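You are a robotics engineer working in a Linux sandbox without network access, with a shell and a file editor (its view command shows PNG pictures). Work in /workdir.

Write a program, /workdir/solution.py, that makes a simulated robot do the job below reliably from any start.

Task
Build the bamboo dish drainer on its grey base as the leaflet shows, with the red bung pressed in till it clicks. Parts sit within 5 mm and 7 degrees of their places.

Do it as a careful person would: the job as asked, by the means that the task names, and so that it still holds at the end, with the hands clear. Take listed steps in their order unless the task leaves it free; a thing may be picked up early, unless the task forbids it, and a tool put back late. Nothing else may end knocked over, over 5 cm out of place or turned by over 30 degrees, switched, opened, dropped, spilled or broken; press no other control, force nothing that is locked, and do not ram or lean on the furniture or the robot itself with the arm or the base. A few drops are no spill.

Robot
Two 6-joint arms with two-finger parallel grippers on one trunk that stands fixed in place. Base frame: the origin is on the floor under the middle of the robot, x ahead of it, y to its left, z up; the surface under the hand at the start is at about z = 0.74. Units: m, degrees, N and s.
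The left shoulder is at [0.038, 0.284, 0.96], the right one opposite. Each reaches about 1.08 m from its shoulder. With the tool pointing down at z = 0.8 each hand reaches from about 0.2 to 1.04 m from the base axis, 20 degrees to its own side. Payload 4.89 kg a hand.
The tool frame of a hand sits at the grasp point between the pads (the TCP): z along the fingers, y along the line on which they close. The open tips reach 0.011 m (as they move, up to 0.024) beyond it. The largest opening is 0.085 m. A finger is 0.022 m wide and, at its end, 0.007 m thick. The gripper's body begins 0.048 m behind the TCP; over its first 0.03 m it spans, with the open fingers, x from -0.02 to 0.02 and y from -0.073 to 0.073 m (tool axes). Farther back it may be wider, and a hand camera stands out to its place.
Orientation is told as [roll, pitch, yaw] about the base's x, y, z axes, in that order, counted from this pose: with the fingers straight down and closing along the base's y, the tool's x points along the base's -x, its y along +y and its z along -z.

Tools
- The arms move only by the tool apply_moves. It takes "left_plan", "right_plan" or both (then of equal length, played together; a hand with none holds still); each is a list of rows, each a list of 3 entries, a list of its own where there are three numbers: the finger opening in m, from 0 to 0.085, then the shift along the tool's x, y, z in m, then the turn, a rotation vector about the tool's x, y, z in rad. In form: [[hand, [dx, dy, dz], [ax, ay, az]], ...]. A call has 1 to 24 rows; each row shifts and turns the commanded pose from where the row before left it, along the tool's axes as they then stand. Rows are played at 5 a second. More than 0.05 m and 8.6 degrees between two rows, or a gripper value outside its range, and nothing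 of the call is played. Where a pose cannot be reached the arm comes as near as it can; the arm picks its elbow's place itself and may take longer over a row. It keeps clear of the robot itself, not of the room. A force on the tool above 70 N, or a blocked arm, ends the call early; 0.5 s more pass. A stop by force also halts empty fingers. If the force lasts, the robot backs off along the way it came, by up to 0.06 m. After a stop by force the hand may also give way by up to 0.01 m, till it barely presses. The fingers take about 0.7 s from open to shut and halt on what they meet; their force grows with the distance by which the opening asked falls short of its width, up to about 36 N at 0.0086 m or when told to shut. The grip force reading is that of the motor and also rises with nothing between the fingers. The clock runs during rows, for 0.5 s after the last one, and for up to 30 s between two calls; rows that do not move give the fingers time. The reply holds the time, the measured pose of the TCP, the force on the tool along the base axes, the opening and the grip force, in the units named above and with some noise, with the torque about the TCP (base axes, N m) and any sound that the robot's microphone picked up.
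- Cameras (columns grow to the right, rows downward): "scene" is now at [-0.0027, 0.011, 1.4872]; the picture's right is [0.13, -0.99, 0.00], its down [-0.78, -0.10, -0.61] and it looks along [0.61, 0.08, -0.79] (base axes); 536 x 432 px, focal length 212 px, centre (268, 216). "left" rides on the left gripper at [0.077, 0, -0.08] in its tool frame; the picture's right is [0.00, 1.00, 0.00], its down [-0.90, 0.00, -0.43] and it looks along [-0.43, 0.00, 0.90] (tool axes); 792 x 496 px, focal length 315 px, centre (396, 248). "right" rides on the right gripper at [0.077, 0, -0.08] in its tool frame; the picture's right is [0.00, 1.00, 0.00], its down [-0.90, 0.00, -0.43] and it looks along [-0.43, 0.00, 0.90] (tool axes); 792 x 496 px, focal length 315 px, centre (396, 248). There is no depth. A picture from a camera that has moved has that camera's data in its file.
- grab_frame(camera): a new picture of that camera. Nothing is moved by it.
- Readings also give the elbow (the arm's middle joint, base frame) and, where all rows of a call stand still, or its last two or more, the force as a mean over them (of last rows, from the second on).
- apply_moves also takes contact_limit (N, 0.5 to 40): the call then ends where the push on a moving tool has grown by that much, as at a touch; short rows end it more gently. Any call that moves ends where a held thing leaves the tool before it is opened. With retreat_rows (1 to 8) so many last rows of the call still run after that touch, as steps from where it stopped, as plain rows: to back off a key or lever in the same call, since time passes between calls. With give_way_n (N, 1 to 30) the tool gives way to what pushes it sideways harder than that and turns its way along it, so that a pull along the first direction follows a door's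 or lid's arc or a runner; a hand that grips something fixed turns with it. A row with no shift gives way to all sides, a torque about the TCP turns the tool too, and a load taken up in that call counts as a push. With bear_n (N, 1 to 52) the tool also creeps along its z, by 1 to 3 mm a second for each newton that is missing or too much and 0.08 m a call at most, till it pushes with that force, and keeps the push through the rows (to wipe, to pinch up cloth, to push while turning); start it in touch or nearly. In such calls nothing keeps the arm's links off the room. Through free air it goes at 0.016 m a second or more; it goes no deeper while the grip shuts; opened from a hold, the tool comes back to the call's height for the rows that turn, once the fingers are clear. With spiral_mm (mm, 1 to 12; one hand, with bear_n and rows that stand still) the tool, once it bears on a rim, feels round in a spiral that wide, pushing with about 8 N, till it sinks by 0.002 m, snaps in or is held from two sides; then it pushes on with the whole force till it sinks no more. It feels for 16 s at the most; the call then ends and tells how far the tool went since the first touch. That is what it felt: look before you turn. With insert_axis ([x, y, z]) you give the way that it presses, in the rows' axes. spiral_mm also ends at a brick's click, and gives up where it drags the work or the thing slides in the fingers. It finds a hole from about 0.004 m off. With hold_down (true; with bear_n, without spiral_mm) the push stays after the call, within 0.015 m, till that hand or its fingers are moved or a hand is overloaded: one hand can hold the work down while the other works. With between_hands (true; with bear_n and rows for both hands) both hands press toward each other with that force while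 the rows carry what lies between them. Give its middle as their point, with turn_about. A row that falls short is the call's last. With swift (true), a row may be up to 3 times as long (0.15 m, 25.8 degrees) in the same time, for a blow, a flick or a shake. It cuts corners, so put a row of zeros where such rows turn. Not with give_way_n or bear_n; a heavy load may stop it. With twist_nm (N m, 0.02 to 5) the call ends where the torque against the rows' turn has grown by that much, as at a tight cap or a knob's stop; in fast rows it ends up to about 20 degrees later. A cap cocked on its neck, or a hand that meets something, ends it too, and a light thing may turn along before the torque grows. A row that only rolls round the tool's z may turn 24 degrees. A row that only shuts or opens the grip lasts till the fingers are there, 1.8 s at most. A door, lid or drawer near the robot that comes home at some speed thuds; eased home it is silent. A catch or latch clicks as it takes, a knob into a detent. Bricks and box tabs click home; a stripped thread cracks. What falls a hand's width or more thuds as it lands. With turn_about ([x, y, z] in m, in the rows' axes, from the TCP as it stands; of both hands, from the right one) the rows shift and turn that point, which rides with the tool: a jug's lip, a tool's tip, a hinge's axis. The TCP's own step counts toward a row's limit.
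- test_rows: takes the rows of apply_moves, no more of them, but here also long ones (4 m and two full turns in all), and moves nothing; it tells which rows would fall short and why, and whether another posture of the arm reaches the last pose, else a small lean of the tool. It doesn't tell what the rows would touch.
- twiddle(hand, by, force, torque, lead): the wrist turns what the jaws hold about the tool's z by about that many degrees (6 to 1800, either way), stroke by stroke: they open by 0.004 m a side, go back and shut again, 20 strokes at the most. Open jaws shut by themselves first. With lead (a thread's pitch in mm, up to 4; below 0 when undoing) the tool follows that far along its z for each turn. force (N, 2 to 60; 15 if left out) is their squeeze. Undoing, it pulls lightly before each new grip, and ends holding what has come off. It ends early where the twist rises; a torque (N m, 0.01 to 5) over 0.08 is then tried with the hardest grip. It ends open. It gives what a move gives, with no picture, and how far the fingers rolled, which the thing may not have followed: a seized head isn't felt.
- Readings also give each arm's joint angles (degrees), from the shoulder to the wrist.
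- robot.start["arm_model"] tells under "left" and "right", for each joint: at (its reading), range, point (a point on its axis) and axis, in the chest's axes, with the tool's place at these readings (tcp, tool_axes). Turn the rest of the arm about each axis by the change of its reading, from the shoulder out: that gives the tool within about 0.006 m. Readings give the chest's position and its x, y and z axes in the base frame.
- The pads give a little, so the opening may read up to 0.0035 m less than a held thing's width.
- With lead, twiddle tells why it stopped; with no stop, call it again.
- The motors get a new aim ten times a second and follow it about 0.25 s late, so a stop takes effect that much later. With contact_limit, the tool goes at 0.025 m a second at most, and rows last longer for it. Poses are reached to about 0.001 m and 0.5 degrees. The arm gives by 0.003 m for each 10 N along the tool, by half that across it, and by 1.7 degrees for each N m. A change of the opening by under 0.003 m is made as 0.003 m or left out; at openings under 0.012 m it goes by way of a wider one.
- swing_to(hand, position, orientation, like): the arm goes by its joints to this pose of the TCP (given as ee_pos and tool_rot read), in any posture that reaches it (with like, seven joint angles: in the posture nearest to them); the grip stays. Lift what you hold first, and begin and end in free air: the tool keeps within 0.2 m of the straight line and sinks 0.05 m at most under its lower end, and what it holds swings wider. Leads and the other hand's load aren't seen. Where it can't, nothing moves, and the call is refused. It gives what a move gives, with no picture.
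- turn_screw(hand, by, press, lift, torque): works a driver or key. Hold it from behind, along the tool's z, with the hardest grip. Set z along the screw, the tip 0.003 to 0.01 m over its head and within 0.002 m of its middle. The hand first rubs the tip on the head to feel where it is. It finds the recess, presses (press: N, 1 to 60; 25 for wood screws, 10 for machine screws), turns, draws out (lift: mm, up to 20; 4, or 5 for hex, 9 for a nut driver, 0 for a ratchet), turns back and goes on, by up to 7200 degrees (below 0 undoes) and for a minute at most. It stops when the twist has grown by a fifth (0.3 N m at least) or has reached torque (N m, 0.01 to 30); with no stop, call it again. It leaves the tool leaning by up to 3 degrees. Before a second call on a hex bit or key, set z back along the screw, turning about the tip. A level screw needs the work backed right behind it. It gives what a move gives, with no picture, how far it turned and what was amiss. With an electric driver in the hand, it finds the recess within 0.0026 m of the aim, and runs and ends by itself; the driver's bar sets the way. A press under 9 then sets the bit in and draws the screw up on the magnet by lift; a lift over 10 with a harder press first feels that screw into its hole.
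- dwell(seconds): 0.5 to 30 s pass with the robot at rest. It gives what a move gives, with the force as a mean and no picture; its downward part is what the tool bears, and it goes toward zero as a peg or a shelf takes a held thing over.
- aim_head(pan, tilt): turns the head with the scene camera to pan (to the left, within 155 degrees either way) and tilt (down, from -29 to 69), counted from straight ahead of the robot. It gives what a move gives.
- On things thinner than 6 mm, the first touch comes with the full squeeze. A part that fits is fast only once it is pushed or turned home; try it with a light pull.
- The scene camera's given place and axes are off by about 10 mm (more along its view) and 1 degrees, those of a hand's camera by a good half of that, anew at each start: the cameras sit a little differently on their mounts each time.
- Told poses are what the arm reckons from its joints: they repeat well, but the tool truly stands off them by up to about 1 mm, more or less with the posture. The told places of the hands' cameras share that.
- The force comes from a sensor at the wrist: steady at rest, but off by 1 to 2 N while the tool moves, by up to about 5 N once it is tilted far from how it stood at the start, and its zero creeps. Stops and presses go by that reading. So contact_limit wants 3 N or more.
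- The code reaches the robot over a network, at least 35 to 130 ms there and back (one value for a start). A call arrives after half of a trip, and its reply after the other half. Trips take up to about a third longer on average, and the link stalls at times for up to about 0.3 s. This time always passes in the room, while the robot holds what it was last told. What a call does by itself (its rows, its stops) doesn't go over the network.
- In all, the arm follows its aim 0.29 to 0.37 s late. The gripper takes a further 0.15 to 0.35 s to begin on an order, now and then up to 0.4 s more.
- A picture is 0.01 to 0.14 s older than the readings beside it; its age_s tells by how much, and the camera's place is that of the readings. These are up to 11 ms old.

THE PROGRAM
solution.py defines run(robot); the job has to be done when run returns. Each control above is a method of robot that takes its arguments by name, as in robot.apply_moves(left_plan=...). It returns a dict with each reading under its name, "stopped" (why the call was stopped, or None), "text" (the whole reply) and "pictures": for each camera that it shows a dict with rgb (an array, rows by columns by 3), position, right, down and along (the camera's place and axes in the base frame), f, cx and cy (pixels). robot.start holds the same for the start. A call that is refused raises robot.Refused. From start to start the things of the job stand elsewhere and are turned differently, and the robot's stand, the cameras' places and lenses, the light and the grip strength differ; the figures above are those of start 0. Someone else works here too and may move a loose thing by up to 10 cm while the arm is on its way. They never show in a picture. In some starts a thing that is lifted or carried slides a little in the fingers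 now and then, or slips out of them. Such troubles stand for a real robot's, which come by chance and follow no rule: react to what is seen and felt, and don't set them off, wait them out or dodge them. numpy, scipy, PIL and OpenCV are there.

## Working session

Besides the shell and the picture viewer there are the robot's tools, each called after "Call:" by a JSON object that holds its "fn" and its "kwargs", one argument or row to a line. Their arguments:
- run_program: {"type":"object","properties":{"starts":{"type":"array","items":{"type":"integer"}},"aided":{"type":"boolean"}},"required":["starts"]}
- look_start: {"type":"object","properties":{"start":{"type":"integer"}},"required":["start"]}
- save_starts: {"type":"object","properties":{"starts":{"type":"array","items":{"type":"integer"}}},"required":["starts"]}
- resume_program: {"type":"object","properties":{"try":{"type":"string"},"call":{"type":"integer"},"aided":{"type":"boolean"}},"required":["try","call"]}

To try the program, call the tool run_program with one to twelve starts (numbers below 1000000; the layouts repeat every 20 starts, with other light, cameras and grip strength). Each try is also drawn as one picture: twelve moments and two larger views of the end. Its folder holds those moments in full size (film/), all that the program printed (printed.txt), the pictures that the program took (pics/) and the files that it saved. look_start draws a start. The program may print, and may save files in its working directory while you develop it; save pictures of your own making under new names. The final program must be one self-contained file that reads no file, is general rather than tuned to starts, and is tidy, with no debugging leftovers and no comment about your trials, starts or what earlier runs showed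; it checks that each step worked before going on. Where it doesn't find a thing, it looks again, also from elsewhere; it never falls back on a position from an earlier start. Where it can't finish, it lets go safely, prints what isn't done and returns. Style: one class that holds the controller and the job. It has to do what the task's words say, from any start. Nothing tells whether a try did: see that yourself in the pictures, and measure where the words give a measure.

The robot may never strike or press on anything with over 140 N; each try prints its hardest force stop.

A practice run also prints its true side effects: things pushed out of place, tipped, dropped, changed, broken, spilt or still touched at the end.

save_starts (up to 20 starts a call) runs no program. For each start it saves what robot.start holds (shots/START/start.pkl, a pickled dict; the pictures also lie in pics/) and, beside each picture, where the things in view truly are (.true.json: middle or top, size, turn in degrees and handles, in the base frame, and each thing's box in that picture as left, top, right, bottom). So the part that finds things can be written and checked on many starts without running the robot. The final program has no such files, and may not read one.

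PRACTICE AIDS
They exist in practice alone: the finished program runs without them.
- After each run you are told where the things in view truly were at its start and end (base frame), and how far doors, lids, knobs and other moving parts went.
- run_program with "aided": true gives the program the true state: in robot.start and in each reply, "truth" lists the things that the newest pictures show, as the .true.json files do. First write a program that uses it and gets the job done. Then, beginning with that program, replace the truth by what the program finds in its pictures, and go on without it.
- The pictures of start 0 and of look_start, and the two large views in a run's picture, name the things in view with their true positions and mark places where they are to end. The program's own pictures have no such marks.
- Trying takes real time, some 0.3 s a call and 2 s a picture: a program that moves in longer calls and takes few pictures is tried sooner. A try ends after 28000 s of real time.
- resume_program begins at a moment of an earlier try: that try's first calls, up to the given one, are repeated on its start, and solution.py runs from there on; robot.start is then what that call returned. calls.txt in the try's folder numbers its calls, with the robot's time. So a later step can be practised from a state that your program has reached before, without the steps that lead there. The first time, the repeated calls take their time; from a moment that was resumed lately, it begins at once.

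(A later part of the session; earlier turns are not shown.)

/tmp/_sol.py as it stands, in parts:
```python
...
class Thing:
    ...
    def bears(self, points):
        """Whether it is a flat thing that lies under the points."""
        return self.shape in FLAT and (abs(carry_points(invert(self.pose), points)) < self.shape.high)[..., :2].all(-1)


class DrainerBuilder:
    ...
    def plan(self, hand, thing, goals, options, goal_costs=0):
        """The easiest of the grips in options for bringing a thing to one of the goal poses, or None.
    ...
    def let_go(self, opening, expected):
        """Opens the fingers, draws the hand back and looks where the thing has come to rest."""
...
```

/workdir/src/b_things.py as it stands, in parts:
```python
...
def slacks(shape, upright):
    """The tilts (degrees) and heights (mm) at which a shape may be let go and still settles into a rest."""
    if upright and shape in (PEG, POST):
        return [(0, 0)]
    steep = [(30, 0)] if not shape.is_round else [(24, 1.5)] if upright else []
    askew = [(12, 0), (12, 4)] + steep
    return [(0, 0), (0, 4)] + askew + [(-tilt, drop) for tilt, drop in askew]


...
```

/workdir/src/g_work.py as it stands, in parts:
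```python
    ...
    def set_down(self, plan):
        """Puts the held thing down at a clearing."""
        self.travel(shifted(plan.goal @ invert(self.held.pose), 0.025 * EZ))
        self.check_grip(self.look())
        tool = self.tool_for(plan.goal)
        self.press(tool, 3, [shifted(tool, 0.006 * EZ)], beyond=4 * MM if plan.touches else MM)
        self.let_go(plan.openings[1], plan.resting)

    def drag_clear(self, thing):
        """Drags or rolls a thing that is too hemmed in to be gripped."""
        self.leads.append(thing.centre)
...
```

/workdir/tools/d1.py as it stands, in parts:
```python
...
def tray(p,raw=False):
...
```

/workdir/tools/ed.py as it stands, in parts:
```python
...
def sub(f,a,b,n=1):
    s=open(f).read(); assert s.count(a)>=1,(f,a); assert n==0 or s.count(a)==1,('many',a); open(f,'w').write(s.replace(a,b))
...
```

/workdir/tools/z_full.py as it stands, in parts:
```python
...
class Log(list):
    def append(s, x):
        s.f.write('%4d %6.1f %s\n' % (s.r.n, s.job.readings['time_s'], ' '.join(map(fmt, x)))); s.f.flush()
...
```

```bash
cd /workdir && cat tools/t_flip.py; cat tools/lib.py; cat tools/z_sab.py; cat tools/final.sh; cat tools/z_dev.py tools/z_full.py
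```

```text
# t_flip.py part: plans for parts that have fallen any way up
exec(open('/workdir/tools/lib.py').read())
def desc(p):
    if not p: return 'NONE'
    t0=p.thing.pose@p.twin@p.grip.tool; t1=p.goal@p.grip.tool
    return '%s%s c%.0f l%.0f/%.0f%s'%('S' if not p.place else 'P',p.hand[0],p.cost,angle_between(t0[:3,2],-EZ)/DEG,angle_between(t1[:3,2],-EZ)/DEG,'' if p.place else ' up%.1f'%p.resting[2,2])
part=int(sys.argv[1]); rng=np.random.default_rng(part)
for d in (['019_start209','019_start218'],['019_start216','019_start211'])[part]:
    L=readlog('runs/'+d)
    for name,rests in (('bung',(3,)),('foot 2',(1,2)),('near rail',(1,2)),('near post',(1,)),('cup',(1,))):
        n=[int(l.split()[0]) for l in open('runs/%s/dbg.txt'%d) if ' plan '+name in l][0]+1
        while L[n][0]!='grab_frame': n+=1
        for r in rests:
            job,v=jobat(L,n); place=job.open_places()[0]; t=job.candidates(place.shape)[0]; s=t.shape
            pos=carry_points(job.bench,(rng.uniform(-.1,-.05),(.33 if s in(FOOT,RAIL) else -.3)+rng.uniform(-.02,.04),0)); pos[2]=job.level(pos)
            t.pose=make_pose(turn(rng.uniform(-3,3)*EZ),pos)@s.on_ground(s.rests[r]); out=[]; t0=time.time()
            for k in range(5):
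                job.setbacks=k; p=job.plan_filling(place); out.append(desc(p))
                if not p or p.place: break
                p.thing.pose=p.resting
            print(d[-3:],name,r,' | '.join(out),round(time.time()-t0),flush=True)
import glob,pickle,sys,time,json,os
_src=''.join(open(f).read() for f in sorted(glob.glob('/workdir/src/[a-y]_*.py')))
open('/tmp/_sol.py','w').write(_src)
exec(compile(_src,'/tmp/_sol.py','exec'))
np.set_printoptions(precision=2,suppress=True,linewidth=200)
def campose(p): return make_pose(Rotation.from_matrix(np.c_[p['right'],p['down'],p['along']]).as_matrix(),p['position'])
def toolof(st,h): return make_pose(Rotation.from_euler('xyz',st[h+'_tool_rot'],degrees=True).as_matrix()@TOOL_DOWN,st[h+'_ee_pos'])
def md(d): return np.r_[d[:3]*1000,d[3:]/DEG]
def draw(v,items,s=2,crop=True,pad=12):
    """items: (shape,pose,boxes,carrier)"""
    S=[(Sighting(sh,p,v,b,c),p) for sh,p,b,c in items]; S=[x for x in S if len(x[0].points)]
    lo,hi=np.array([0,0]),np.array(v.rgb.shape[1::-1])
    if crop and S:
        uv=np.vstack([v.project(carry_points(g.carrier@p,g.points)) for g,p in S]); lo=np.maximum(uv.min(0)-pad,0).astype(int); hi=(uv.max(0)+pad).astype(int)
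    im=cv2.resize(np.clip(255*(v.rgb[lo[1]:hi[1],lo[0]:hi[0],::-1]/255)**.8,0,255).astype('u1'),None,fx=s,fy=s,interpolation=cv2.INTER_CUBIC)
    for g,p in S:
        m,w,_,_=g.measure(p,1.5)
        for q,mi,wi in zip(v.project(carry_points(g.carrier@p,g.points)),m,w):
            c=(255,0,0) if wi<.3 else (0,255,0) if abs(mi)<.8 else (0,0,255)
            x,y=((q-lo+.5)*s-.5).round().astype(int); k=2 if s>1.5 else 1; im[max(y,0):y+k,max(x,0):x+k]=c
    return np.ascontiguousarray(im[::-1,::-1] if v.gap is not None else im)
def tile(ims,W=1600):
    rows=[];cur=[];w=0
    for im in ims:
        im=im[:,:W]
        if w+im.shape[1]>W: rows.append(cur);cur=[];w=0
        cur.append(im);w+=im.shape[1]
    rows.append(cur); out=[]
    for r in rows:
        h=max(i.shape[0] for i in r); x=np.hstack([np.pad(i,((0,h-i.shape[0]),(0,0),(0,0))) for i in r]); out.append(np.pad(x,((0,0),(0,W-x.shape[1]),(0,0))))
    return np.vstack(out)
def label(im,t): cv2.putText(im,str(t),(2,14),0,.5,(0,255,255),2); return im
def readlog(d):
    out=[]
    with open(d+'/log.pkl','rb') as f:
        while True:
            try: out.append(pickle.load(f))
            except Exception: break
    return out
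def decode(rep):
    rep=dict(rep); rep['pictures']={k:dict(p,rgb=cv2.imdecode(p['rgb'],1)) for k,p in rep.get('pictures',{}).items()}; return rep
class Done(Exception): pass
class Replay:
    class Refused(Exception): pass
    def __init__(s,d): s.log=readlog(d); s.start=decode(s.log[0][2]); s.n=0
    def __getattr__(s,name):
        def call(**kw):
            s.n+=1
            if s.n>=len(s.log): raise Done()
            if s.log[s.n][0]!=name: raise Done('diverged %d %s %s'%(s.n,name,s.log[s.n][0]))
            return decode(s.log[s.n][2])
        return call
def show(job):
    for t in job.things: print('  ', t.shape.name, t.centre*1000, 'axis', t.pose[:3, 2], 'yaw %.1f' % (heading(t.pose)/DEG))
SHAPES={s.name:s for s in STOCK}
def jobat(L,n):
    """the job's state just before the picture of call n, and that view"""
    rep=decode(L[n][2]); sn=rep['snap']; m=n
    while 'time_s' not in L[m][2] or L[m][0]=='grab_frame': m-=1
    job=DrainerBuilder(SimpleNamespace(start=decode(L[0][2]),Refused=Replay.Refused)); job.readings=L[m][2]
    job.mounts,job.told,job.bench,job.hand=sn['mounts'],sn['told'],sn['bench'],sn['hand']
    job.corrections=sn.get('corrections',job.corrections)
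    job.aims={h:job.tool(h) for h in HANDS}
    job.things=[Thing(SHAPES[a],p.copy()) for a,p in sn['things']]; job.tray=job.things[0]
    job.held=Thing(SHAPES[sn['held'][0]],sn['held'][1].copy()) if sn['held'] else None
    job.robot=SimpleNamespace(grab_frame=lambda camera: rep)
    v=job.look(); v.hand=job.hand
    return job,v
def gripset(keep=lambda g: True, part=None):
    G=[g for g in pickle.load(open('/tmp/gripset.pkl','rb')) if keep(g)]
    for g in G if part is None else G[part::2]:
        yield dict(g,v=View(dict(g['pic'],rgb=cv2.imdecode(g['pic']['rgb'],1)),g['mount'],g['tool'],g['gap']))

_travel = DrainerBuilder.travel
def travel(self, target):
    if not hasattr(self, 'sab'):
        rng = np.random.default_rng(int(abs(sum(self.robot.start['left_ee_pos']) + sum(self.robot.start['right_ee_pos'])) * 1e4) + SALT)
        self.sab = {}
        for group in GROUPS:
            name = group[rng.integers(len(group))]
            self.sab[name, int(rng.integers({'peg': 10, 'post': 2, 'foot': 2, 'rail': 2}.get(name, 1))) + 1] = rng.uniform(-.15, 1)
        self.carried = collections.Counter(); self.last = None
    if self.held and self.held is not self.last:
        self.last = self.held; self.carried[self.held.shape.name] += 1
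        share = self.sab.pop((self.held.shape.name, self.carried[self.held.shape.name]), None)
        if share is not None:
            across = self.route(target)
            if share > 0: self.glide([across[0], *across[1:int(share * len(across)) + 1]])
            DBG.append(('SAB', self.held.shape.name, float(share), (self.tool() @ self.held.pose)[:3, 3] - self.bench[:3, 3]))
            self.robot.apply_moves(**{self.hand + '_plan': [[min(self.gap + .012, .085), [0, 0, 0], [0, 0, 0]]] * 3})
            self.move([], rest=4)
    _travel(self, target)
DrainerBuilder.travel = travel
SALT = 1
GROUPS = (('bung', 'foot', 'rail'), ('peg', 'peg', 'post', 'cup'))
#!/bin/bash
cd /workdir; cat src/[a-y]_*.py tools/z_run.py | grep -v DBG > solution.py; python3 -c "import ast;ast.parse(open('solution.py').read())"; wc -l solution.py; awk 'length>120{print FILENAME": "FNR}' solution.py; mkdir -p finals; cp solution.py finals/$(date +%d_%H%M).py


# ---- development wrapper
import pickle, time, traceback
np.set_printoptions(precision=2, suppress=True, linewidth=200)
class Recorder:
    def __init__(s, r):
        s._r = r; s.start = r.start; s.Refused = r.Refused; s.f = open('log.pkl', 'wb'); s.n = 0; s.dump('start', {}, r.start)
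    def dump(s, name, kw, rep):
        rep = dict(rep); rep['pictures'] = {k: dict(p, rgb=cv2.imencode('.png', np.asarray(p['rgb']))[1]) for k, p in rep.get('pictures', {}).items()}
        pickle.dump((name, kw, rep), s.f); s.f.flush()
    def __getattr__(s, name):
        def call(**kw):
            rep = getattr(s._r, name)(**kw); s.n += 1; s.dump(name, kw, dict(rep, snap=snapshot(s.job)) if name == 'grab_frame' else rep); return rep
        return call
def md(d): return np.r_[d[:3]*1000, d[3:]/DEG]
def show(job):
    for t in job.things: print('  ', t.shape.name, t.centre*1000, 'axis', t.pose[:3, 2], 'yaw %.1f' % (heading(t.pose)/DEG))
def snapshot(job):
    return dict(things=[(t.shape.name, t.pose.copy()) for t in job.things], held=(job.held.shape.name, job.held.pose.copy()) if job.held else None,
                mounts={h: m.copy() for h, m in job.mounts.items()}, told=job.told, corrections=dict(job.corrections), bench=job.bench, hand=job.hand)
def fmt(x):
    if isinstance(x, np.ndarray) and x.shape == (6,): return str(md(x))
    if isinstance(x, np.ndarray) and x.shape == (3,): return str(x*1000)
    if isinstance(x, np.ndarray) and x.shape == (4, 4): return str(x[:3, 3]*1000) + str(x[:3, 2])
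    if isinstance(x, float): return '%.2f' % x
    if isinstance(x, SimpleNamespace) and hasattr(x, 'grip'):
        t0 = x.thing.pose @ x.twin @ x.grip.tool if x.thing is not DBG.job.held else DBG.job.aim; t1 = x.goal @ x.grip.tool
        f = lambda t: 'lean %2.0f roll %4.0f' % (angle_between(t[:3, 2], -EZ)/DEG, arm_posture(x.hand, t).roll/DEG)
        return '%s %s %s c%.1f w%.0f open %s at %s | %s | %s' % (x.place.name if x.place else 'STAGE ' + x.thing.shape.name, x.hand, '', x.cost, x.grip.width*1000, [round((o or 0)*1000) for o in x.openings], x.thing.centre*1000, f(t0), f(t1))
    return str(x)
class Log(list):
    def append(s, x):
        s.f.write('%4d %6.1f %s\n' % (s.r.n, s.job.readings['time_s'], ' '.join(map(fmt, x)))); s.f.flush()
def run(robot):
    global DBG
    if not all(h in robot.start.get('pictures', {}) for h in HANDS):
        robot.start = dict(robot.start, pictures={h: robot.grab_frame(camera=h)['pictures'][h] for h in HANDS})
    r = Recorder(robot); r.job = job = DrainerBuilder(r)
    DBG = Log(); DBG.f = open('dbg.txt', 'w'); DBG.r = r; DBG.job = job
    try: job.build()
    except Exception: traceback.print_exc()
    print('calls', r.n, 't', job.readings['time_s'])
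    pickle.dump(([(t.shape.name, t.pose) for t in job.things], job.mounts, job.bench), open('state.pkl', 'wb'))
```

```bash
cd /workdir && cat tools/ed.py && python3 - <<'E'
exec(open('tools/ed.py').read())
sub(B,"""    steep = [(30, 0)] if not shape.is_round else [(24, 1.5)] if upright else []
""","""    if shape.is_round:
        steep = [(24, 1.5)] if upright else []
    else:
        steep = [(30, 0)] if upright else [(30, 0), (42, 0), (42, 3)]
""")
sub(G,"""        self.let_go(plan.openings[1], plan.resting)
""","""        self.let_go(plan.openings[1], plan.resting)
        if self.tray.bears(plan.resting[:3, 3]):
            self.leads.append(self.tray.centre)
""")
E
export OMP_NUM_THREADS=1; (python3 tools/t_flip.py 0 > /tmp/f0 2>&1 &) ; python3 tools/t_flip.py 1 > /tmp/f1 2>&1; sleep 20; cat /tmp/f0 /tmp/f1
```

```text
A,B,C,D,E,F,G=['/workdir/src/'+x for x in ('a_core.py','b_things.py','c_hand.py','d_sight.py','e_job.py','f_plan.py','g_work.py')]
def sub(f,a,b,n=1):
    s=open(f).read(); assert s.count(a)>=1,(f,a); assert n==0 or s.count(a)==1,('many',a); open(f,'w').write(s.replace(a,b))
def between(f,a,b,new):
    s=open(f).read(); i=s.index(a); j=s.index(b,i) if b else len(s); open(f,'w').write(s[:i]+new+s[j:])
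209 bung 3 Sr c20 l60/43 up0.4 | Pr c6 l50/15 6
209 foot 2 1 Sl c1 l0/0 up1.0 | Sl c53 l0/0 up0.0 | Sl c15 l30/48 up1.0 | Pl c3 l0/0 63
209 foot 2 2 Sl c3 l0/0 up1.0 | Sl c72 l0/48 up0.0 | Sl c16 l30/48 up1.0 | Pl c4 l0/0 52
209 near rail 1 Sl c15 l0/60 up1.0 | Pr c2 l0/0 6
216 bung 3 Sr c21 l60/43 up0.4 | Pr c7 l50/15 6
216 foot 2 1 Sl c12 l60/30 up1.0 | Pr c2 l0/0 10
216 foot 2 2 Sl c76 l0/48 up0.0 | Sl c13 l60/18 up1.0 | Pr c2 l0/0 14
216 near rail 1 Sl c16 l0/60 up1.0 | Pr c2 l0/0 10
216 near rail 2 Sl c67 l0/60 up0.0 | Sr c17 l0/60 up1.0 | Pl c1 l0/0 15
216 near post 1 Pr c11 l44/45 2
216 cup 1 Pr c6 l47/45 4
211 bung 3 Sr c20 l60/43 up0.4 | Pr c7 l50/15 6
211 foot 2 1 Sl c11 l60/30 up1.0 | Pr c1 l0/0 6
211 foot 2 2 Sl c71 l0/48 up0.0 | Sl c13 l60/18 up1.0 | Pl c2 l0/0 20
211 near rail 1 Sl c15 l20/62 up1.0 | Pr c2 l0/0 7
211 near rail 2 Sl c66 l0/60 up-0.0 | Sl c17 l0/60 up1.0 | Pl c2 l0/0 15
211 near post 1 Pr c10 l44/45 1
211 cup 1 Pr c6 l45/45 0
```

```bash
cd /workdir && cat /tmp/f0 | tail -12; cat tools/mk.sh; tools/mk.sh tools/z_dev.py tools/z_full.py
```

```text
209 bung 3 Sr c20 l60/43 up0.4 | Pr c6 l50/15 6
209 foot 2 1 Sl c1 l0/0 up1.0 | Sl c53 l0/0 up0.0 | Sl c15 l30/48 up1.0 | Pl c3 l0/0 63
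209 foot 2 2 Sl c3 l0/0 up1.0 | Sl c72 l0/48 up0.0 | Sl c16 l30/48 up1.0 | Pl c4 l0/0 52
209 near rail 1 Sl c15 l0/60 up1.0 | Pr c2 l0/0 6
209 near rail 2 Sl c66 l0/60 up-0.0 | Sl c16 l0/60 up1.0 | Pl c2 l0/0 14
209 near post 1 Pr c10 l44/45 2
#!/bin/bash
cd /workdir; cat src/[a-y]_*.py "$@" > solution.py; python3 -c "import ast;ast.parse(open('solution.py').read())"; wc -l solution.py
1797 solution.py
```

Call:
{"fn": "run_program", "kwargs": {
  "starts": [400,401,402,403,404,405,406,407,409,412,416,417]
}}

```text
start 400: the program ran to its end; ended at 670 s after 293 calls; force stops 0; side effects: none; picture: runs/025_start400/film.png
truly, at the start (base frame, m): notched drainer foot middle [0.58, 0.417, 0.76], turned -90.0 degrees; drilled drainer rail middle [0.6, 0.521, 0.761], turned 0.0 degrees; notched drainer foot middle [0.58, 0.365, 0.76], turned -90.0 degrees; drilled drainer rail middle [0.6, 0.469, 0.761], turned 0.0 degrees; plate peg middle [0.705, -0.202, 0.799], turned -90.0 degrees; plate peg middle [0.705, -0.252, 0.799], turned -90.0 degrees; plate peg middle [0.657, -0.152, 0.799], turned -90.0 degrees; plate peg middle [0.657, -0.202, 0.799], turned -90.0 degrees; plate peg middle [0.657, -0.252, 0.799], turned -90.0 degrees; tall glass post middle [0.705, -0.152, 0.823], turned -90.0 degrees; plate peg middle [0.657, -0.302, 0.799], turned -90.0 degrees; plate peg middle [0.609, -0.152, 0.799], turned -90.0 degrees; plate peg middle [0.609, -0.202, 0.799], turned -90.0 degrees; plate peg middle [0.609, -0.252, 0.799], turned -90.0 degrees; plate peg middle [0.609, -0.302, 0.799], turned -90.0 degrees; tall glass post middle [0.705, -0.302, 0.823], turned -90.0 degrees
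truly, at the end (base frame, m): notched drainer foot middle [0.63, 0.038, 0.758], turned -90.0 degrees; drilled drainer rail middle [0.589, 0.142, 0.763], turned -90.0 degrees; notched drainer foot middle [0.631, 0.248, 0.758], turned -90.0 degrees; drilled drainer rail middle [0.673, 0.142, 0.763], turned -90.0 degrees; plate peg middle [0.588, 0.094, 0.81], turned -76.0 degrees; plate peg middle [0.589, 0.126, 0.81], turned 10.0 degrees; plate peg middle [0.589, 0.158, 0.81], turned -39.0 degrees; plate peg middle [0.589, 0.19, 0.81], turned -41.0 degrees; plate peg middle [0.589, 0.222, 0.81], turned -58.0 degrees; tall glass post middle [0.588, 0.062, 0.834], turned -76.0 degrees; plate peg middle [0.673, 0.094, 0.81], turned 5.0 degrees; plate peg middle [0.673, 0.126, 0.81], turned -54.0 degrees; plate peg middle [0.673, 0.158, 0.81], turned -36.0 degrees; plate peg middle [0.673, 0.19, 0.81], turned -36.0 degrees; plate peg middle [0.673, 0.222, 0.81], turned -37.0 degrees; tall glass post middle [0.673, 0.062, 0.834], turned -65.0 degrees
Trouble: the arm has fallen short of its aim
Trouble: the arm has fallen short of its aim
The bung has clicked home.
Trouble: the rail is no longer where it was
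The drainer is built.
calls 293 t 669.7

start 401: the program ran to its end; ended at 624 s after 279 calls; force stops 0; side effects: none; picture: runs/025_start401/film.png
truly, at the start (base frame, m): notched drainer foot middle [0.63, 0.267, 0.76], turned -90.0 degrees; drilled drainer rail middle [0.65, 0.371, 0.761], turned 0.0 degrees; notched drainer foot middle [0.63, 0.215, 0.76], turned -90.0 degrees; drilled drainer rail middle [0.65, 0.319, 0.761], turned 0.0 degrees; plate peg middle [0.739, -0.357, 0.799], turned -87.0 degrees; plate peg middle [0.742, -0.407, 0.799], turned -87.0 degrees; plate peg middle [0.688, -0.309, 0.799], turned -87.0 degrees; plate peg middle [0.691, -0.359, 0.799], turned -87.0 degrees; plate peg middle [0.694, -0.409, 0.799], turned -87.0 degrees; tall glass post middle [0.736, -0.307, 0.823], turned -87.0 degrees; plate peg middle [0.697, -0.459, 0.799], turned -87.0 degrees; plate peg middle [0.64, -0.312, 0.799], turned -87.0 degrees; plate peg middle [0.643, -0.362, 0.799], turned -87.0 degrees; plate peg middle [0.646, -0.412, 0.799], turned -87.0 degrees; plate peg middle [0.649, -0.462, 0.799], turned -87.0 degrees; tall glass post middle [0.744, -0.456, 0.823], turned -87.0 degrees
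truly, at the end (base frame, m): notched drainer foot middle [0.681, -0.111, 0.758], turned -90.0 degrees; drilled drainer rail middle [0.639, -0.006, 0.763], turned -90.0 degrees; notched drainer foot middle [0.68, 0.099, 0.758], turned -90.0 degrees; drilled drainer rail middle [0.722, -0.006, 0.763], turned -90.0 degrees; plate peg middle [0.639, -0.022, 0.81], turned 18.0 degrees; plate peg middle [0.639, -0.054, 0.81], turned -9.0 degrees; plate peg middle [0.722, -0.054, 0.81], turned -29.0 degrees; plate peg middle [0.639, 0.074, 0.81], turned -51.0 degrees; plate peg middle [0.639, 0.042, 0.81], turned -14.0 degrees; tall glass post middle [0.723, -0.086, 0.834], turned -70.0 degrees; plate peg middle [0.639, 0.01, 0.81], turned -5.0 degrees; plate peg middle [0.722, 0.074, 0.81], turned -59.0 degrees; plate peg middle [0.722, 0.042, 0.81], turned -14.0 degrees; plate peg middle [0.722, 0.01, 0.81], turned -10.0 degrees; plate peg middle [0.722, -0.022, 0.81], turned -28.0 degrees; tall glass post middle [0.639, -0.086, 0.834], turned -57.0 degrees
The bung has clicked home.
Trouble: the foot is no longer where it was
The drainer is built.
calls 279 t 623.5

start 402: the program ran to its end; ended at 577 s after 251 calls; force stops 0; side effects: none; picture: runs/025_start402/film.png
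truly, at the start (base frame, m): notched drainer foot middle [0.53, 0.417, 0.76], turned -90.0 degrees; drilled drainer rail middle [0.55, 0.521, 0.761], turned 0.0 degrees; notched drainer foot middle [0.53, 0.365, 0.76], turned -90.0 degrees; drilled drainer rail middle [0.55, 0.469, 0.761], turned 0.0 degrees; plate peg middle [0.636, -0.207, 0.799], turned -91.0 degrees; plate peg middle [0.636, -0.257, 0.799], turned -91.0 degrees; plate peg middle [0.589, -0.157, 0.799], turned -91.0 degrees; plate peg middle [0.588, -0.207, 0.799], turned -91.0 degrees; plate peg middle [0.588, -0.257, 0.799], turned -91.0 degrees; tall glass post middle [0.637, -0.157, 0.823], turned -91.0 degrees; plate peg middle [0.587, -0.307, 0.799], turned -91.0 degrees; plate peg middle [0.541, -0.156, 0.799], turned -91.0 degrees; plate peg middle [0.54, -0.206, 0.799], turned -91.0 degrees; plate peg middle [0.54, -0.256, 0.799], turned -91.0 degrees; plate peg middle [0.539, -0.306, 0.799], turned -91.0 degrees; tall glass post middle [0.635, -0.307, 0.823], turned -91.0 degrees
truly, at the end (base frame, m): notched drainer foot middle [0.58, 0.038, 0.758], turned -90.0 degrees; drilled drainer rail middle [0.622, 0.143, 0.763], turned -90.0 degrees; notched drainer foot middle [0.581, 0.248, 0.758], turned -90.0 degrees; drilled drainer rail middle [0.538, 0.143, 0.763], turned -90.0 degrees; plate peg middle [0.538, 0.095, 0.81], turned -65.0 degrees; plate peg middle [0.538, 0.127, 0.81], turned -77.0 degrees; plate peg middle [0.539, 0.159, 0.81], turned -58.0 degrees; plate peg middle [0.538, 0.191, 0.81], turned -44.0 degrees; plate peg middle [0.539, 0.223, 0.81], turned -44.0 degrees; tall glass post middle [0.538, 0.063, 0.834], turned -71.0 degrees; plate peg middle [0.622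, 0.095, 0.81], turned -21.0 degrees; plate peg middle [0.622, 0.127, 0.81], turned -40.0 degrees; plate peg middle [0.622, 0.159, 0.81], turned -35.0 degrees; plate peg middle [0.622, 0.191, 0.81], turned -39.0 degrees; plate peg middle [0.623, 0.223, 0.81], turned -42.0 degrees; tall glass post middle [0.622, 0.063, 0.834], turned -61.0 degrees
The bung has clicked home.
Trouble: the foot has left the fingers
The drainer is built.
calls 251 t 577.3

start 403: the program ran to its end; ended at 572 s after 259 calls; force stops 0; side effects: none; picture: runs/025_start403/film.png
truly, at the start (base frame, m): notched drainer foot middle [0.589, 0.507, 0.76], turned -89.0 degrees; drilled drainer rail middle [0.6, 0.471, 0.761], turned 0.0 degrees; notched drainer foot middle [0.58, 0.315, 0.76], turned -90.0 degrees; drilled drainer rail middle [0.6, 0.419, 0.761], turned 0.0 degrees; plate peg middle [0.677, -0.224, 0.799], turned -90.0 degrees; plate peg middle [0.677, -0.274, 0.799], turned -90.0 degrees; plate peg middle [0.629, -0.174, 0.799], turned -90.0 degrees; plate peg middle [0.629, -0.224, 0.799], turned -90.0 degrees; plate peg middle [0.629, -0.274, 0.799], turned -90.0 degrees; tall glass post middle [0.677, -0.174, 0.823], turned -90.0 degrees; plate peg middle [0.629, -0.324, 0.799], turned -90.0 degrees; plate peg middle [0.581, -0.174, 0.799], turned -90.0 degrees; plate peg middle [0.581, -0.224, 0.799], turned -90.0 degrees; plate peg middle [0.581, -0.274, 0.799], turned -90.0 degrees; plate peg middle [0.581, -0.324, 0.799], turned -90.0 degrees; tall glass post middle [0.677, -0.324, 0.823], turned -90.0 degrees
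truly, at the end (base frame, m): notched drainer foot middle [0.629, -0.011, 0.758], turned -90.0 degrees; drilled drainer rail middle [0.588, 0.094, 0.763], turned -91.0 degrees; notched drainer foot middle [0.631, 0.199, 0.758], turned -90.0 degrees; drilled drainer rail middle [0.672, 0.094, 0.763], turned -90.0 degrees; plate peg middle [0.588, 0.078, 0.81], turned -88.0 degrees; plate peg middle [0.588, 0.046, 0.81], turned -12.0 degrees; plate peg middle [0.672, 0.046, 0.81], turned -43.0 degrees; plate peg middle [0.589, 0.174, 0.81], turned -45.0 degrees; plate peg middle [0.589, 0.142, 0.81], turned -26.0 degrees; tall glass post middle [0.672, 0.014, 0.834], turned -64.0 degrees; plate peg middle [0.589, 0.11, 0.81], turned -33.0 degrees; plate peg middle [0.673, 0.174, 0.81], turned -64.0 degrees; plate peg middle [0.673, 0.142, 0.81], turned -32.0 degrees; plate peg middle [0.672, 0.11, 0.81], turned -40.0 degrees; plate peg middle [0.672, 0.078, 0.81], turned -20.0 degrees; tall glass post middle [0.587, 0.014, 0.834], turned -56.0 degrees
Trouble: the bung is no longer where it was
The bung has clicked home.
The drainer is built.
calls 259 t 572.3

start 404: the program ran to its end; ended at 547 s after 243 calls; force stops 0; side effects: none; picture: runs/025_start404/film.png
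truly, at the start (base frame, m): notched drainer foot middle [0.53, 0.317, 0.76], turned -90.0 degrees; drilled drainer rail middle [0.55, 0.421, 0.761], turned 0.0 degrees; notched drainer foot middle [0.53, 0.265, 0.76], turned -90.0 degrees; drilled drainer rail middle [0.55, 0.369, 0.761], turned 0.0 degrees; plate peg middle [0.659, -0.293, 0.799], turned -89.0 degrees; plate peg middle [0.66, -0.343, 0.799], turned -89.0 degrees; plate peg middle [0.61, -0.244, 0.799], turned -89.0 degrees; plate peg middle [0.611, -0.294, 0.799], turned -89.0 degrees; plate peg middle [0.612, -0.344, 0.799], turned -89.0 degrees; tall glass post middle [0.658, -0.243, 0.823], turned -89.0 degrees; plate peg middle [0.612, -0.394, 0.799], turned -89.0 degrees; plate peg middle [0.562, -0.245, 0.799], turned -89.0 degrees; plate peg middle [0.563, -0.295, 0.799], turned -89.0 degrees; plate peg middle [0.564, -0.345, 0.799], turned -89.0 degrees; plate peg middle [0.564, -0.395, 0.799], turned -89.0 degrees; tall glass post middle [0.66, -0.393, 0.823], turned -89.0 degrees
truly, at the end (base frame, m): notched drainer foot middle [0.579, -0.061, 0.758], turned -90.0 degrees; drilled drainer rail middle [0.537, 0.044, 0.763], turned -90.0 degrees; notched drainer foot middle [0.58, 0.149, 0.758], turned -90.0 degrees; drilled drainer rail middle [0.621, 0.044, 0.763], turned -90.0 degrees; plate peg middle [0.538, 0.027, 0.81], turned 8.0 degrees; plate peg middle [0.537, -0.004, 0.81], turned 13.0 degrees; plate peg middle [0.621, -0.004, 0.81], turned -30.0 degrees; plate peg middle [0.538, 0.123, 0.81], turned -41.0 degrees; plate peg middle [0.537, 0.092, 0.81], turned -18.0 degrees; tall glass post middle [0.621, -0.036, 0.834], turned -65.0 degrees; plate peg middle [0.538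, 0.059, 0.81], turned -12.0 degrees; plate peg middle [0.622, 0.124, 0.81], turned -60.0 degrees; plate peg middle [0.622, 0.092, 0.81], turned -31.0 degrees; plate peg middle [0.621, 0.06, 0.81], turned -23.0 degrees; plate peg middle [0.621, 0.028, 0.81], turned -24.0 degrees; tall glass post middle [0.537, -0.037, 0.834], turned -46.0 degrees
The bung has clicked home.
The drainer is built.
calls 243 t 546.8

start 405: the program ran to its end; ended at 543 s after 239 calls; force stops 0; side effects: none; picture: runs/025_start405/film.png
truly, at the start (base frame, m): notched drainer foot middle [0.58, 0.417, 0.76], turned -90.0 degrees; drilled drainer rail middle [0.6, 0.521, 0.761], turned 0.0 degrees; notched drainer foot middle [0.58, 0.365, 0.76], turned -90.0 degrees; drilled drainer rail middle [0.6, 0.469, 0.761], turned 0.0 degrees; plate peg middle [0.698, -0.183, 0.799], turned -81.0 degrees; plate peg middle [0.706, -0.233, 0.799], turned -81.0 degrees; plate peg middle [0.643, -0.141, 0.799], turned -81.0 degrees; plate peg middle [0.651, -0.191, 0.799], turned -81.0 degrees; plate peg middle [0.659, -0.24, 0.799], turned -81.0 degrees; tall glass post middle [0.691, -0.134, 0.823], turned -81.0 degrees; plate peg middle [0.666, -0.29, 0.799], turned -81.0 degrees; plate peg middle [0.596, -0.149, 0.799], turned -81.0 degrees; plate peg middle [0.604, -0.198, 0.799], turned -81.0 degrees; plate peg middle [0.611, -0.247, 0.799], turned -81.0 degrees; plate peg middle [0.619, -0.297, 0.799], turned -81.0 degrees; tall glass post middle [0.714, -0.282, 0.823], turned -81.0 degrees
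truly, at the end (base frame, m): notched drainer foot middle [0.631, 0.038, 0.758], turned -90.0 degrees; drilled drainer rail middle [0.589, 0.143, 0.763], turned -90.0 degrees; notched drainer foot middle [0.63, 0.248, 0.758], turned -90.0 degrees; drilled drainer rail middle [0.673, 0.143, 0.763], turned -90.0 degrees; plate peg middle [0.589, 0.127, 0.81], turned 13.0 degrees; plate peg middle [0.589, 0.095, 0.81], turned 15.0 degrees; plate peg middle [0.673, 0.095, 0.81], turned -36.0 degrees; plate peg middle [0.589, 0.223, 0.81], turned -52.0 degrees; plate peg middle [0.589, 0.191, 0.81], turned -31.0 degrees; tall glass post middle [0.673, 0.063, 0.834], turned -71.0 degrees; plate peg middle [0.589, 0.159, 0.81], turned -28.0 degrees; plate peg middle [0.673, 0.223, 0.81], turned -55.0 degrees; plate peg middle [0.672, 0.191, 0.81], turned -36.0 degrees; plate peg middle [0.672, 0.159, 0.81], turned -31.0 degrees; plate peg middle [0.673, 0.127, 0.81], turned -25.0 degrees; tall glass post middle [0.59, 0.063, 0.834], turned -57.0 degrees
The bung has clicked home.
The drainer is built.
calls 239 t 542.8

start 406: the program ran to its end; ended at 542 s after 248 calls; force stops 0; side effects: none; picture: runs/025_start406/film.png
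truly, at the start (base frame, m): notched drainer foot middle [0.678, 0.32, 0.76], turned -93.0 degrees; drilled drainer rail middle [0.704, 0.423, 0.761], turned -3.0 degrees; notched drainer foot middle [0.693, 0.259, 0.76], turned -107.0 degrees; drilled drainer rail middle [0.701, 0.371, 0.761], turned -3.0 degrees; plate peg middle [0.802, -0.292, 0.799], turned -93.0 degrees; plate peg middle [0.799, -0.342, 0.799], turned -93.0 degrees; plate peg middle [0.757, -0.24, 0.799], turned -93.0 degrees; plate peg middle [0.754, -0.29, 0.799], turned -93.0 degrees; plate peg middle [0.752, -0.34, 0.799], turned -93.0 degrees; tall glass post middle [0.805, -0.242, 0.823], turned -93.0 degrees; plate peg middle [0.749, -0.39, 0.799], turned -93.0 degrees; plate peg middle [0.709, -0.237, 0.799], turned -93.0 degrees; plate peg middle [0.706, -0.287, 0.799], turned -93.0 degrees; plate peg middle [0.704, -0.337, 0.799], turned -93.0 degrees; plate peg middle [0.701, -0.387, 0.799], turned -93.0 degrees; tall glass post middle [0.797, -0.392, 0.823], turned -93.0 degrees
truly, at the end (base frame, m): notched drainer foot middle [0.73, 0.149, 0.758], turned -90.0 degrees; drilled drainer rail middle [0.688, 0.044, 0.763], turned -90.0 degrees; notched drainer foot middle [0.731, -0.061, 0.758], turned -90.0 degrees; drilled drainer rail middle [0.772, 0.044, 0.763], turned -90.0 degrees; plate peg middle [0.688, -0.004, 0.81], turned -106.0 degrees; plate peg middle [0.688, 0.028, 0.81], turned 12.0 degrees; plate peg middle [0.688, 0.06, 0.81], turned -40.0 degrees; plate peg middle [0.688, 0.092, 0.81], turned -30.0 degrees; plate peg middle [0.687, 0.124, 0.81], turned -61.0 degrees; tall glass post middle [0.688, -0.036, 0.834], turned -91.0 degrees; plate peg middle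 [0.772, -0.004, 0.81], turned -29.0 degrees; plate peg middle [0.772, 0.028, 0.81], turned -41.0 degrees; plate peg middle [0.772, 0.06, 0.81], turned -40.0 degrees; plate peg middle [0.772, 0.092, 0.81], turned -32.0 degrees; plate peg middle [0.772, 0.124, 0.81], turned -49.0 degrees; tall glass post middle [0.772, -0.036, 0.834], turned -67.0 degrees
The bung has clicked home.
Trouble: the near peg 1 doesn't sit in its place
The drainer is built.
calls 248 t 541.8

start 407: the program ran to its end; ended at 632 s after 275 calls; force stops 0; side effects: none; picture: runs/025_start407/film.png
truly, at the start (base frame, m): notched drainer foot middle [0.53, 0.317, 0.76], turned -90.0 degrees; drilled drainer rail middle [0.562, 0.472, 0.753], turned -1.0 degrees; notched drainer foot middle [0.53, 0.265, 0.76], turned -90.0 degrees; drilled drainer rail middle [0.55, 0.369, 0.761], turned 0.0 degrees; plate peg middle [0.633, -0.303, 0.799], turned -94.0 degrees; plate peg middle [0.629, -0.353, 0.799], turned -94.0 degrees; plate peg middle [0.588, -0.25, 0.799], turned -94.0 degrees; plate peg middle [0.585, -0.299, 0.799], turned -94.0 degrees; plate peg middle [0.581, -0.349, 0.799], turned -94.0 degrees; tall glass post middle [0.636, -0.253, 0.823], turned -94.0 degrees; plate peg middle [0.578, -0.399, 0.799], turned -94.0 degrees; plate peg middle [0.54, -0.246, 0.799], turned -94.0 degrees; plate peg middle [0.537, -0.296, 0.799], turned -94.0 degrees; plate peg middle [0.533, -0.346, 0.799], turned -94.0 degrees; plate peg middle [0.53, -0.396, 0.799], turned -94.0 degrees; tall glass post middle [0.626, -0.403, 0.823], turned -94.0 degrees
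truly, at the end (base frame, m): notched drainer foot middle [0.581, 0.148, 0.758], turned -90.0 degrees; drilled drainer rail middle [0.538, 0.043, 0.763], turned -90.0 degrees; notched drainer foot middle [0.58, -0.062, 0.758], turned -90.0 degrees; drilled drainer rail middle [0.623, 0.043, 0.763], turned -90.0 degrees; plate peg middle [0.538, -0.006, 0.81], turned -71.0 degrees; plate peg middle [0.538, 0.027, 0.81], turned 8.0 degrees; plate peg middle [0.538, 0.058, 0.81], turned -41.0 degrees; plate peg middle [0.539, 0.09, 0.81], turned -33.0 degrees; plate peg middle [0.539, 0.122, 0.81], turned -49.0 degrees; tall glass post middle [0.538, -0.037, 0.834], turned -75.0 degrees; plate peg middle [0.622, -0.006, 0.81], turned -25.0 degrees; plate peg middle [0.623, 0.026, 0.81], turned -42.0 degrees; plate peg middle [0.622, 0.058, 0.81], turned -29.0 degrees; plate peg middle [0.623, 0.091, 0.81], turned -24.0 degrees; plate peg middle [0.623, 0.122, 0.81], turned -46.0 degrees; tall glass post middle [0.622, -0.038, 0.834], turned -59.0 degrees
The bung has clicked home.
The drainer is built.
calls 275 t 632.0

start 409: the program ran to its end; ended at 176 s after 76 calls; force stops 0; side effects: none; picture: runs/025_start409/film.png
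truly, at the start (base frame, m): notched drainer foot middle [0.48, 0.317, 0.76], turned -90.0 degrees; drilled drainer rail middle [0.5, 0.421, 0.761], turned 0.0 degrees; notched drainer foot middle [0.48, 0.265, 0.76], turned -90.0 degrees; drilled drainer rail middle [0.5, 0.369, 0.761], turned 0.0 degrees; plate peg middle [0.607, -0.306, 0.799], turned -85.0 degrees; plate peg middle [0.612, -0.356, 0.799], turned -85.0 degrees; plate peg middle [0.555, -0.261, 0.799], turned -85.0 degrees; plate peg middle [0.559, -0.31, 0.799], turned -85.0 degrees; plate peg middle [0.564, -0.36, 0.799], turned -85.0 degrees; tall glass post middle [0.603, -0.257, 0.823], turned -85.0 degrees; plate peg middle [0.568, -0.41, 0.799], turned -85.0 degrees; plate peg middle [0.507, -0.265, 0.799], turned -85.0 degrees; plate peg middle [0.512, -0.314, 0.799], turned -85.0 degrees; plate peg middle [0.516, -0.364, 0.799], turned -85.0 degrees; plate peg middle [0.52, -0.414, 0.799], turned -85.0 degrees; tall glass post middle [0.616, -0.406, 0.823], turned -85.0 degrees
truly, at the end (base frame, m): notched drainer foot middle [0.48, 0.317, 0.76], turned -90.0 degrees; drilled drainer rail middle [0.5, 0.421, 0.761], turned 0.0 degrees; notched drainer foot middle [0.48, 0.265, 0.76], turned -90.0 degrees; drilled drainer rail middle [0.5, 0.369, 0.761], turned 0.0 degrees; plate peg middle [0.607, -0.306, 0.799], turned -85.0 degrees; plate peg middle [0.612, -0.356, 0.799], turned -85.0 degrees; plate peg middle [0.555, -0.261, 0.799], turned -85.0 degrees; plate peg middle [0.559, -0.31, 0.799], turned -85.0 degrees; plate peg middle [0.564, -0.36, 0.799], turned -85.0 degrees; tall glass post middle [0.603, -0.257, 0.823], turned -85.0 degrees; plate peg middle [0.568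, -0.41, 0.799], turned -85.0 degrees; plate peg middle [0.507, -0.265, 0.799], turned -85.0 degrees; plate peg middle [0.512, -0.314, 0.799], turned -85.0 degrees; plate peg middle [0.516, -0.364, 0.799], turned -85.0 degrees; plate peg middle [0.52, -0.414, 0.799], turned -85.0 degrees; tall glass post middle [0.616, -0.406, 0.823], turned -85.0 degrees
Trouble: the arm has fallen short of its aim
Trouble: no bung is to be found
Trouble: the arm has fallen short of its aim
Trouble: no bung is to be found
Trouble: the arm has fallen short of its aim
Trouble: no bung is to be found
Trouble: the arm has fallen short of its aim
Trouble: no bung is to be found
Trouble: the arm has fallen short of its aim
Trouble: no bung is to be found
Trouble: the arm has fallen short of its aim
Trouble: no bung is to be found
Trouble: the arm has fallen short of its aim
Trouble: no bung is to be found
Trouble: the arm has fallen short of its aim
Trouble: no bung is to be found
Trouble: the arm has fallen short of its aim
Trouble: no bung is to be found
Trouble: the arm has fallen short of its aim
Trouble: no bung is to be found
Trouble: the arm has fallen short of its aim
Trouble: no bung is to be found
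Trouble: the arm has fallen short of its aim
Trouble: no bung is to be found
Trouble: the arm has fallen short of its aim
Trouble: no bung is to be found
Trouble: the arm has fallen short of its aim
Trouble: no bung is to be found
Trouble: the arm has fallen short of its aim
Trouble: no bung is to be found
Trouble: the arm has fallen short of its aim
Trouble: no bung is to be found
Not in place: bung, foot 1, foot 2, far rail, near rail, far peg 1, far peg 2, far peg 3, far peg 4, far peg 5, near peg 1, near peg 2, near peg 3, near peg 4, near peg 5, far post, near post, cup.
calls 76 t 176.4

start 412: the program ran to its end; ended at 587 s after 254 calls; force stops 0; side effects: none; picture: runs/025_start412/film.png
truly, at the start (base frame, m): notched drainer foot middle [0.626, 0.411, 0.76], turned -95.0 degrees; drilled drainer rail middle [0.656, 0.513, 0.761], turned -5.0 degrees; notched drainer foot middle [0.622, 0.359, 0.76], turned -95.0 degrees; drilled drainer rail middle [0.651, 0.461, 0.761], turned -5.0 degrees; plate peg middle [0.758, -0.187, 0.799], turned -92.0 degrees; plate peg middle [0.755, -0.237, 0.799], turned -92.0 degrees; plate peg middle [0.712, -0.135, 0.799], turned -92.0 degrees; plate peg middle [0.71, -0.185, 0.799], turned -92.0 degrees; plate peg middle [0.708, -0.235, 0.799], turned -92.0 degrees; tall glass post middle [0.76, -0.137, 0.823], turned -92.0 degrees; plate peg middle [0.705, -0.284, 0.799], turned -92.0 degrees; plate peg middle [0.664, -0.133, 0.799], turned -92.0 degrees; plate peg middle [0.662, -0.183, 0.799], turned -92.0 degrees; plate peg middle [0.66, -0.233, 0.799], turned -92.0 degrees; plate peg middle [0.657, -0.282, 0.799], turned -92.0 degrees; tall glass post middle [0.753, -0.287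, 0.823], turned -92.0 degrees
truly, at the end (base frame, m): notched drainer foot middle [0.681, 0.038, 0.758], turned -90.0 degrees; drilled drainer rail middle [0.639, 0.143, 0.763], turned -90.0 degrees; notched drainer foot middle [0.681, 0.248, 0.758], turned -90.0 degrees; drilled drainer rail middle [0.723, 0.143, 0.763], turned -90.0 degrees; plate peg middle [0.639, 0.095, 0.81], turned -69.0 degrees; plate peg middle [0.639, 0.127, 0.81], turned -69.0 degrees; plate peg middle [0.639, 0.159, 0.81], turned -41.0 degrees; plate peg middle [0.639, 0.191, 0.81], turned -46.0 degrees; plate peg middle [0.639, 0.223, 0.81], turned -55.0 degrees; tall glass post middle [0.639, 0.063, 0.834], turned -81.0 degrees; plate peg middle [0.723, 0.095, 0.81], turned -28.0 degrees; plate peg middle [0.723, 0.127, 0.81], turned -45.0 degrees; plate peg middle [0.723, 0.159, 0.81], turned -37.0 degrees; plate peg middle [0.723, 0.191, 0.81], turned -32.0 degrees; plate peg middle [0.723, 0.223, 0.81], turned -43.0 degrees; tall glass post middle [0.723, 0.063, 0.834], turned -41.0 degrees
The bung has clicked home.
The drainer is built.
calls 254 t 587.3

start 416: the program ran to its end; ended at 569 s after 247 calls; force stops 0; side effects: none; picture: runs/025_start416/film.png
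truly, at the start (base frame, m): notched drainer foot middle [0.526, 0.416, 0.76], turned -95.0 degrees; drilled drainer rail middle [0.555, 0.518, 0.761], turned -5.0 degrees; notched drainer foot middle [0.521, 0.364, 0.76], turned -95.0 degrees; drilled drainer rail middle [0.55, 0.466, 0.761], turned -5.0 degrees; plate peg middle [0.64, -0.2, 0.799], turned -81.0 degrees; plate peg middle [0.647, -0.249, 0.799], turned -81.0 degrees; plate peg middle [0.584, -0.158, 0.799], turned -81.0 degrees; plate peg middle [0.592, -0.207, 0.799], turned -81.0 degrees; plate peg middle [0.6, -0.257, 0.799], turned -81.0 degrees; tall glass post middle [0.632, -0.15, 0.823], turned -81.0 degrees; plate peg middle [0.608, -0.306, 0.799], turned -81.0 degrees; plate peg middle [0.537, -0.166, 0.799], turned -81.0 degrees; plate peg middle [0.545, -0.215, 0.799], turned -81.0 degrees; plate peg middle [0.553, -0.264, 0.799], turned -81.0 degrees; plate peg middle [0.561, -0.314, 0.799], turned -81.0 degrees; tall glass post middle [0.655, -0.299, 0.823], turned -81.0 degrees
truly, at the end (base frame, m): notched drainer foot middle [0.58, 0.038, 0.758], turned -90.0 degrees; drilled drainer rail middle [0.538, 0.143, 0.763], turned -90.0 degrees; notched drainer foot middle [0.581, 0.248, 0.758], turned -90.0 degrees; drilled drainer rail middle [0.623, 0.143, 0.763], turned -90.0 degrees; plate peg middle [0.538, 0.127, 0.81], turned -47.0 degrees; plate peg middle [0.538, 0.095, 0.81], turned -9.0 degrees; plate peg middle [0.623, 0.094, 0.81], turned -35.0 degrees; plate peg middle [0.539, 0.224, 0.81], turned -49.0 degrees; plate peg middle [0.539, 0.191, 0.81], turned -19.0 degrees; tall glass post middle [0.622, 0.063, 0.834], turned -70.0 degrees; plate peg middle [0.538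, 0.159, 0.81], turned -13.0 degrees; plate peg middle [0.623, 0.223, 0.81], turned -37.0 degrees; plate peg middle [0.623, 0.191, 0.81], turned -31.0 degrees; plate peg middle [0.623, 0.158, 0.81], turned -16.0 degrees; plate peg middle [0.623, 0.126, 0.81], turned -15.0 degrees; tall glass post middle [0.538, 0.063, 0.834], turned -56.0 degrees
The bung has clicked home.
The drainer is built.
calls 247 t 568.4

start 417: the program ran to its end; ended at 615 s after 269 calls; force stops 0; side effects: none; picture: runs/025_start417/film.png
truly, at the start (base frame, m): notched drainer foot middle [0.68, 0.417, 0.76], turned -90.0 degrees; drilled drainer rail middle [0.7, 0.521, 0.761], turned 0.0 degrees; notched drainer foot middle [0.699, 0.582, 0.749], turned 88.0 degrees; drilled drainer rail middle [0.7, 0.469, 0.761], turned 0.0 degrees; plate peg middle [0.805, -0.202, 0.799], turned -90.0 degrees; plate peg middle [0.805, -0.252, 0.799], turned -90.0 degrees; plate peg middle [0.757, -0.152, 0.799], turned -90.0 degrees; plate peg middle [0.757, -0.202, 0.799], turned -90.0 degrees; plate peg middle [0.757, -0.252, 0.799], turned -90.0 degrees; tall glass post middle [0.805, -0.152, 0.823], turned -90.0 degrees; plate peg middle [0.757, -0.302, 0.799], turned -90.0 degrees; plate peg middle [0.709, -0.152, 0.799], turned -90.0 degrees; plate peg middle [0.709, -0.202, 0.799], turned -90.0 degrees; plate peg middle [0.709, -0.252, 0.799], turned -90.0 degrees; plate peg middle [0.709, -0.302, 0.799], turned -90.0 degrees; tall glass post middle [0.805, -0.302, 0.823], turned -90.0 degrees
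truly, at the end (base frame, m): notched drainer foot middle [0.731, 0.249, 0.758], turned -90.0 degrees; drilled drainer rail middle [0.773, 0.144, 0.763], turned -90.0 degrees; notched drainer foot middle [0.731, 0.039, 0.758], turned 90.0 degrees; drilled drainer rail middle [0.689, 0.144, 0.763], turned -90.0 degrees; plate peg middle [0.69, 0.128, 0.81], turned -73.0 degrees; plate peg middle [0.69, 0.096, 0.81], turned -75.0 degrees; plate peg middle [0.773, 0.096, 0.81], turned -44.0 degrees; plate peg middle [0.689, 0.224, 0.81], turned -59.0 degrees; plate peg middle [0.689, 0.192, 0.81], turned -27.0 degrees; tall glass post middle [0.773, 0.064, 0.834], turned -85.0 degrees; plate peg middle [0.689, 0.159, 0.81], turned -24.0 degrees; plate peg middle [0.773, 0.224, 0.81], turned -72.0 degrees; plate peg middle [0.773, 0.192, 0.81], turned -116.0 degrees; plate peg middle [0.773, 0.16, 0.81], turned -102.0 degrees; plate peg middle [0.773, 0.128, 0.81], turned -29.0 degrees; tall glass post middle [0.689, 0.064, 0.834], turned -57.0 degrees
The bung has clicked home.
The drainer is built.
calls 269 t 614.8
```

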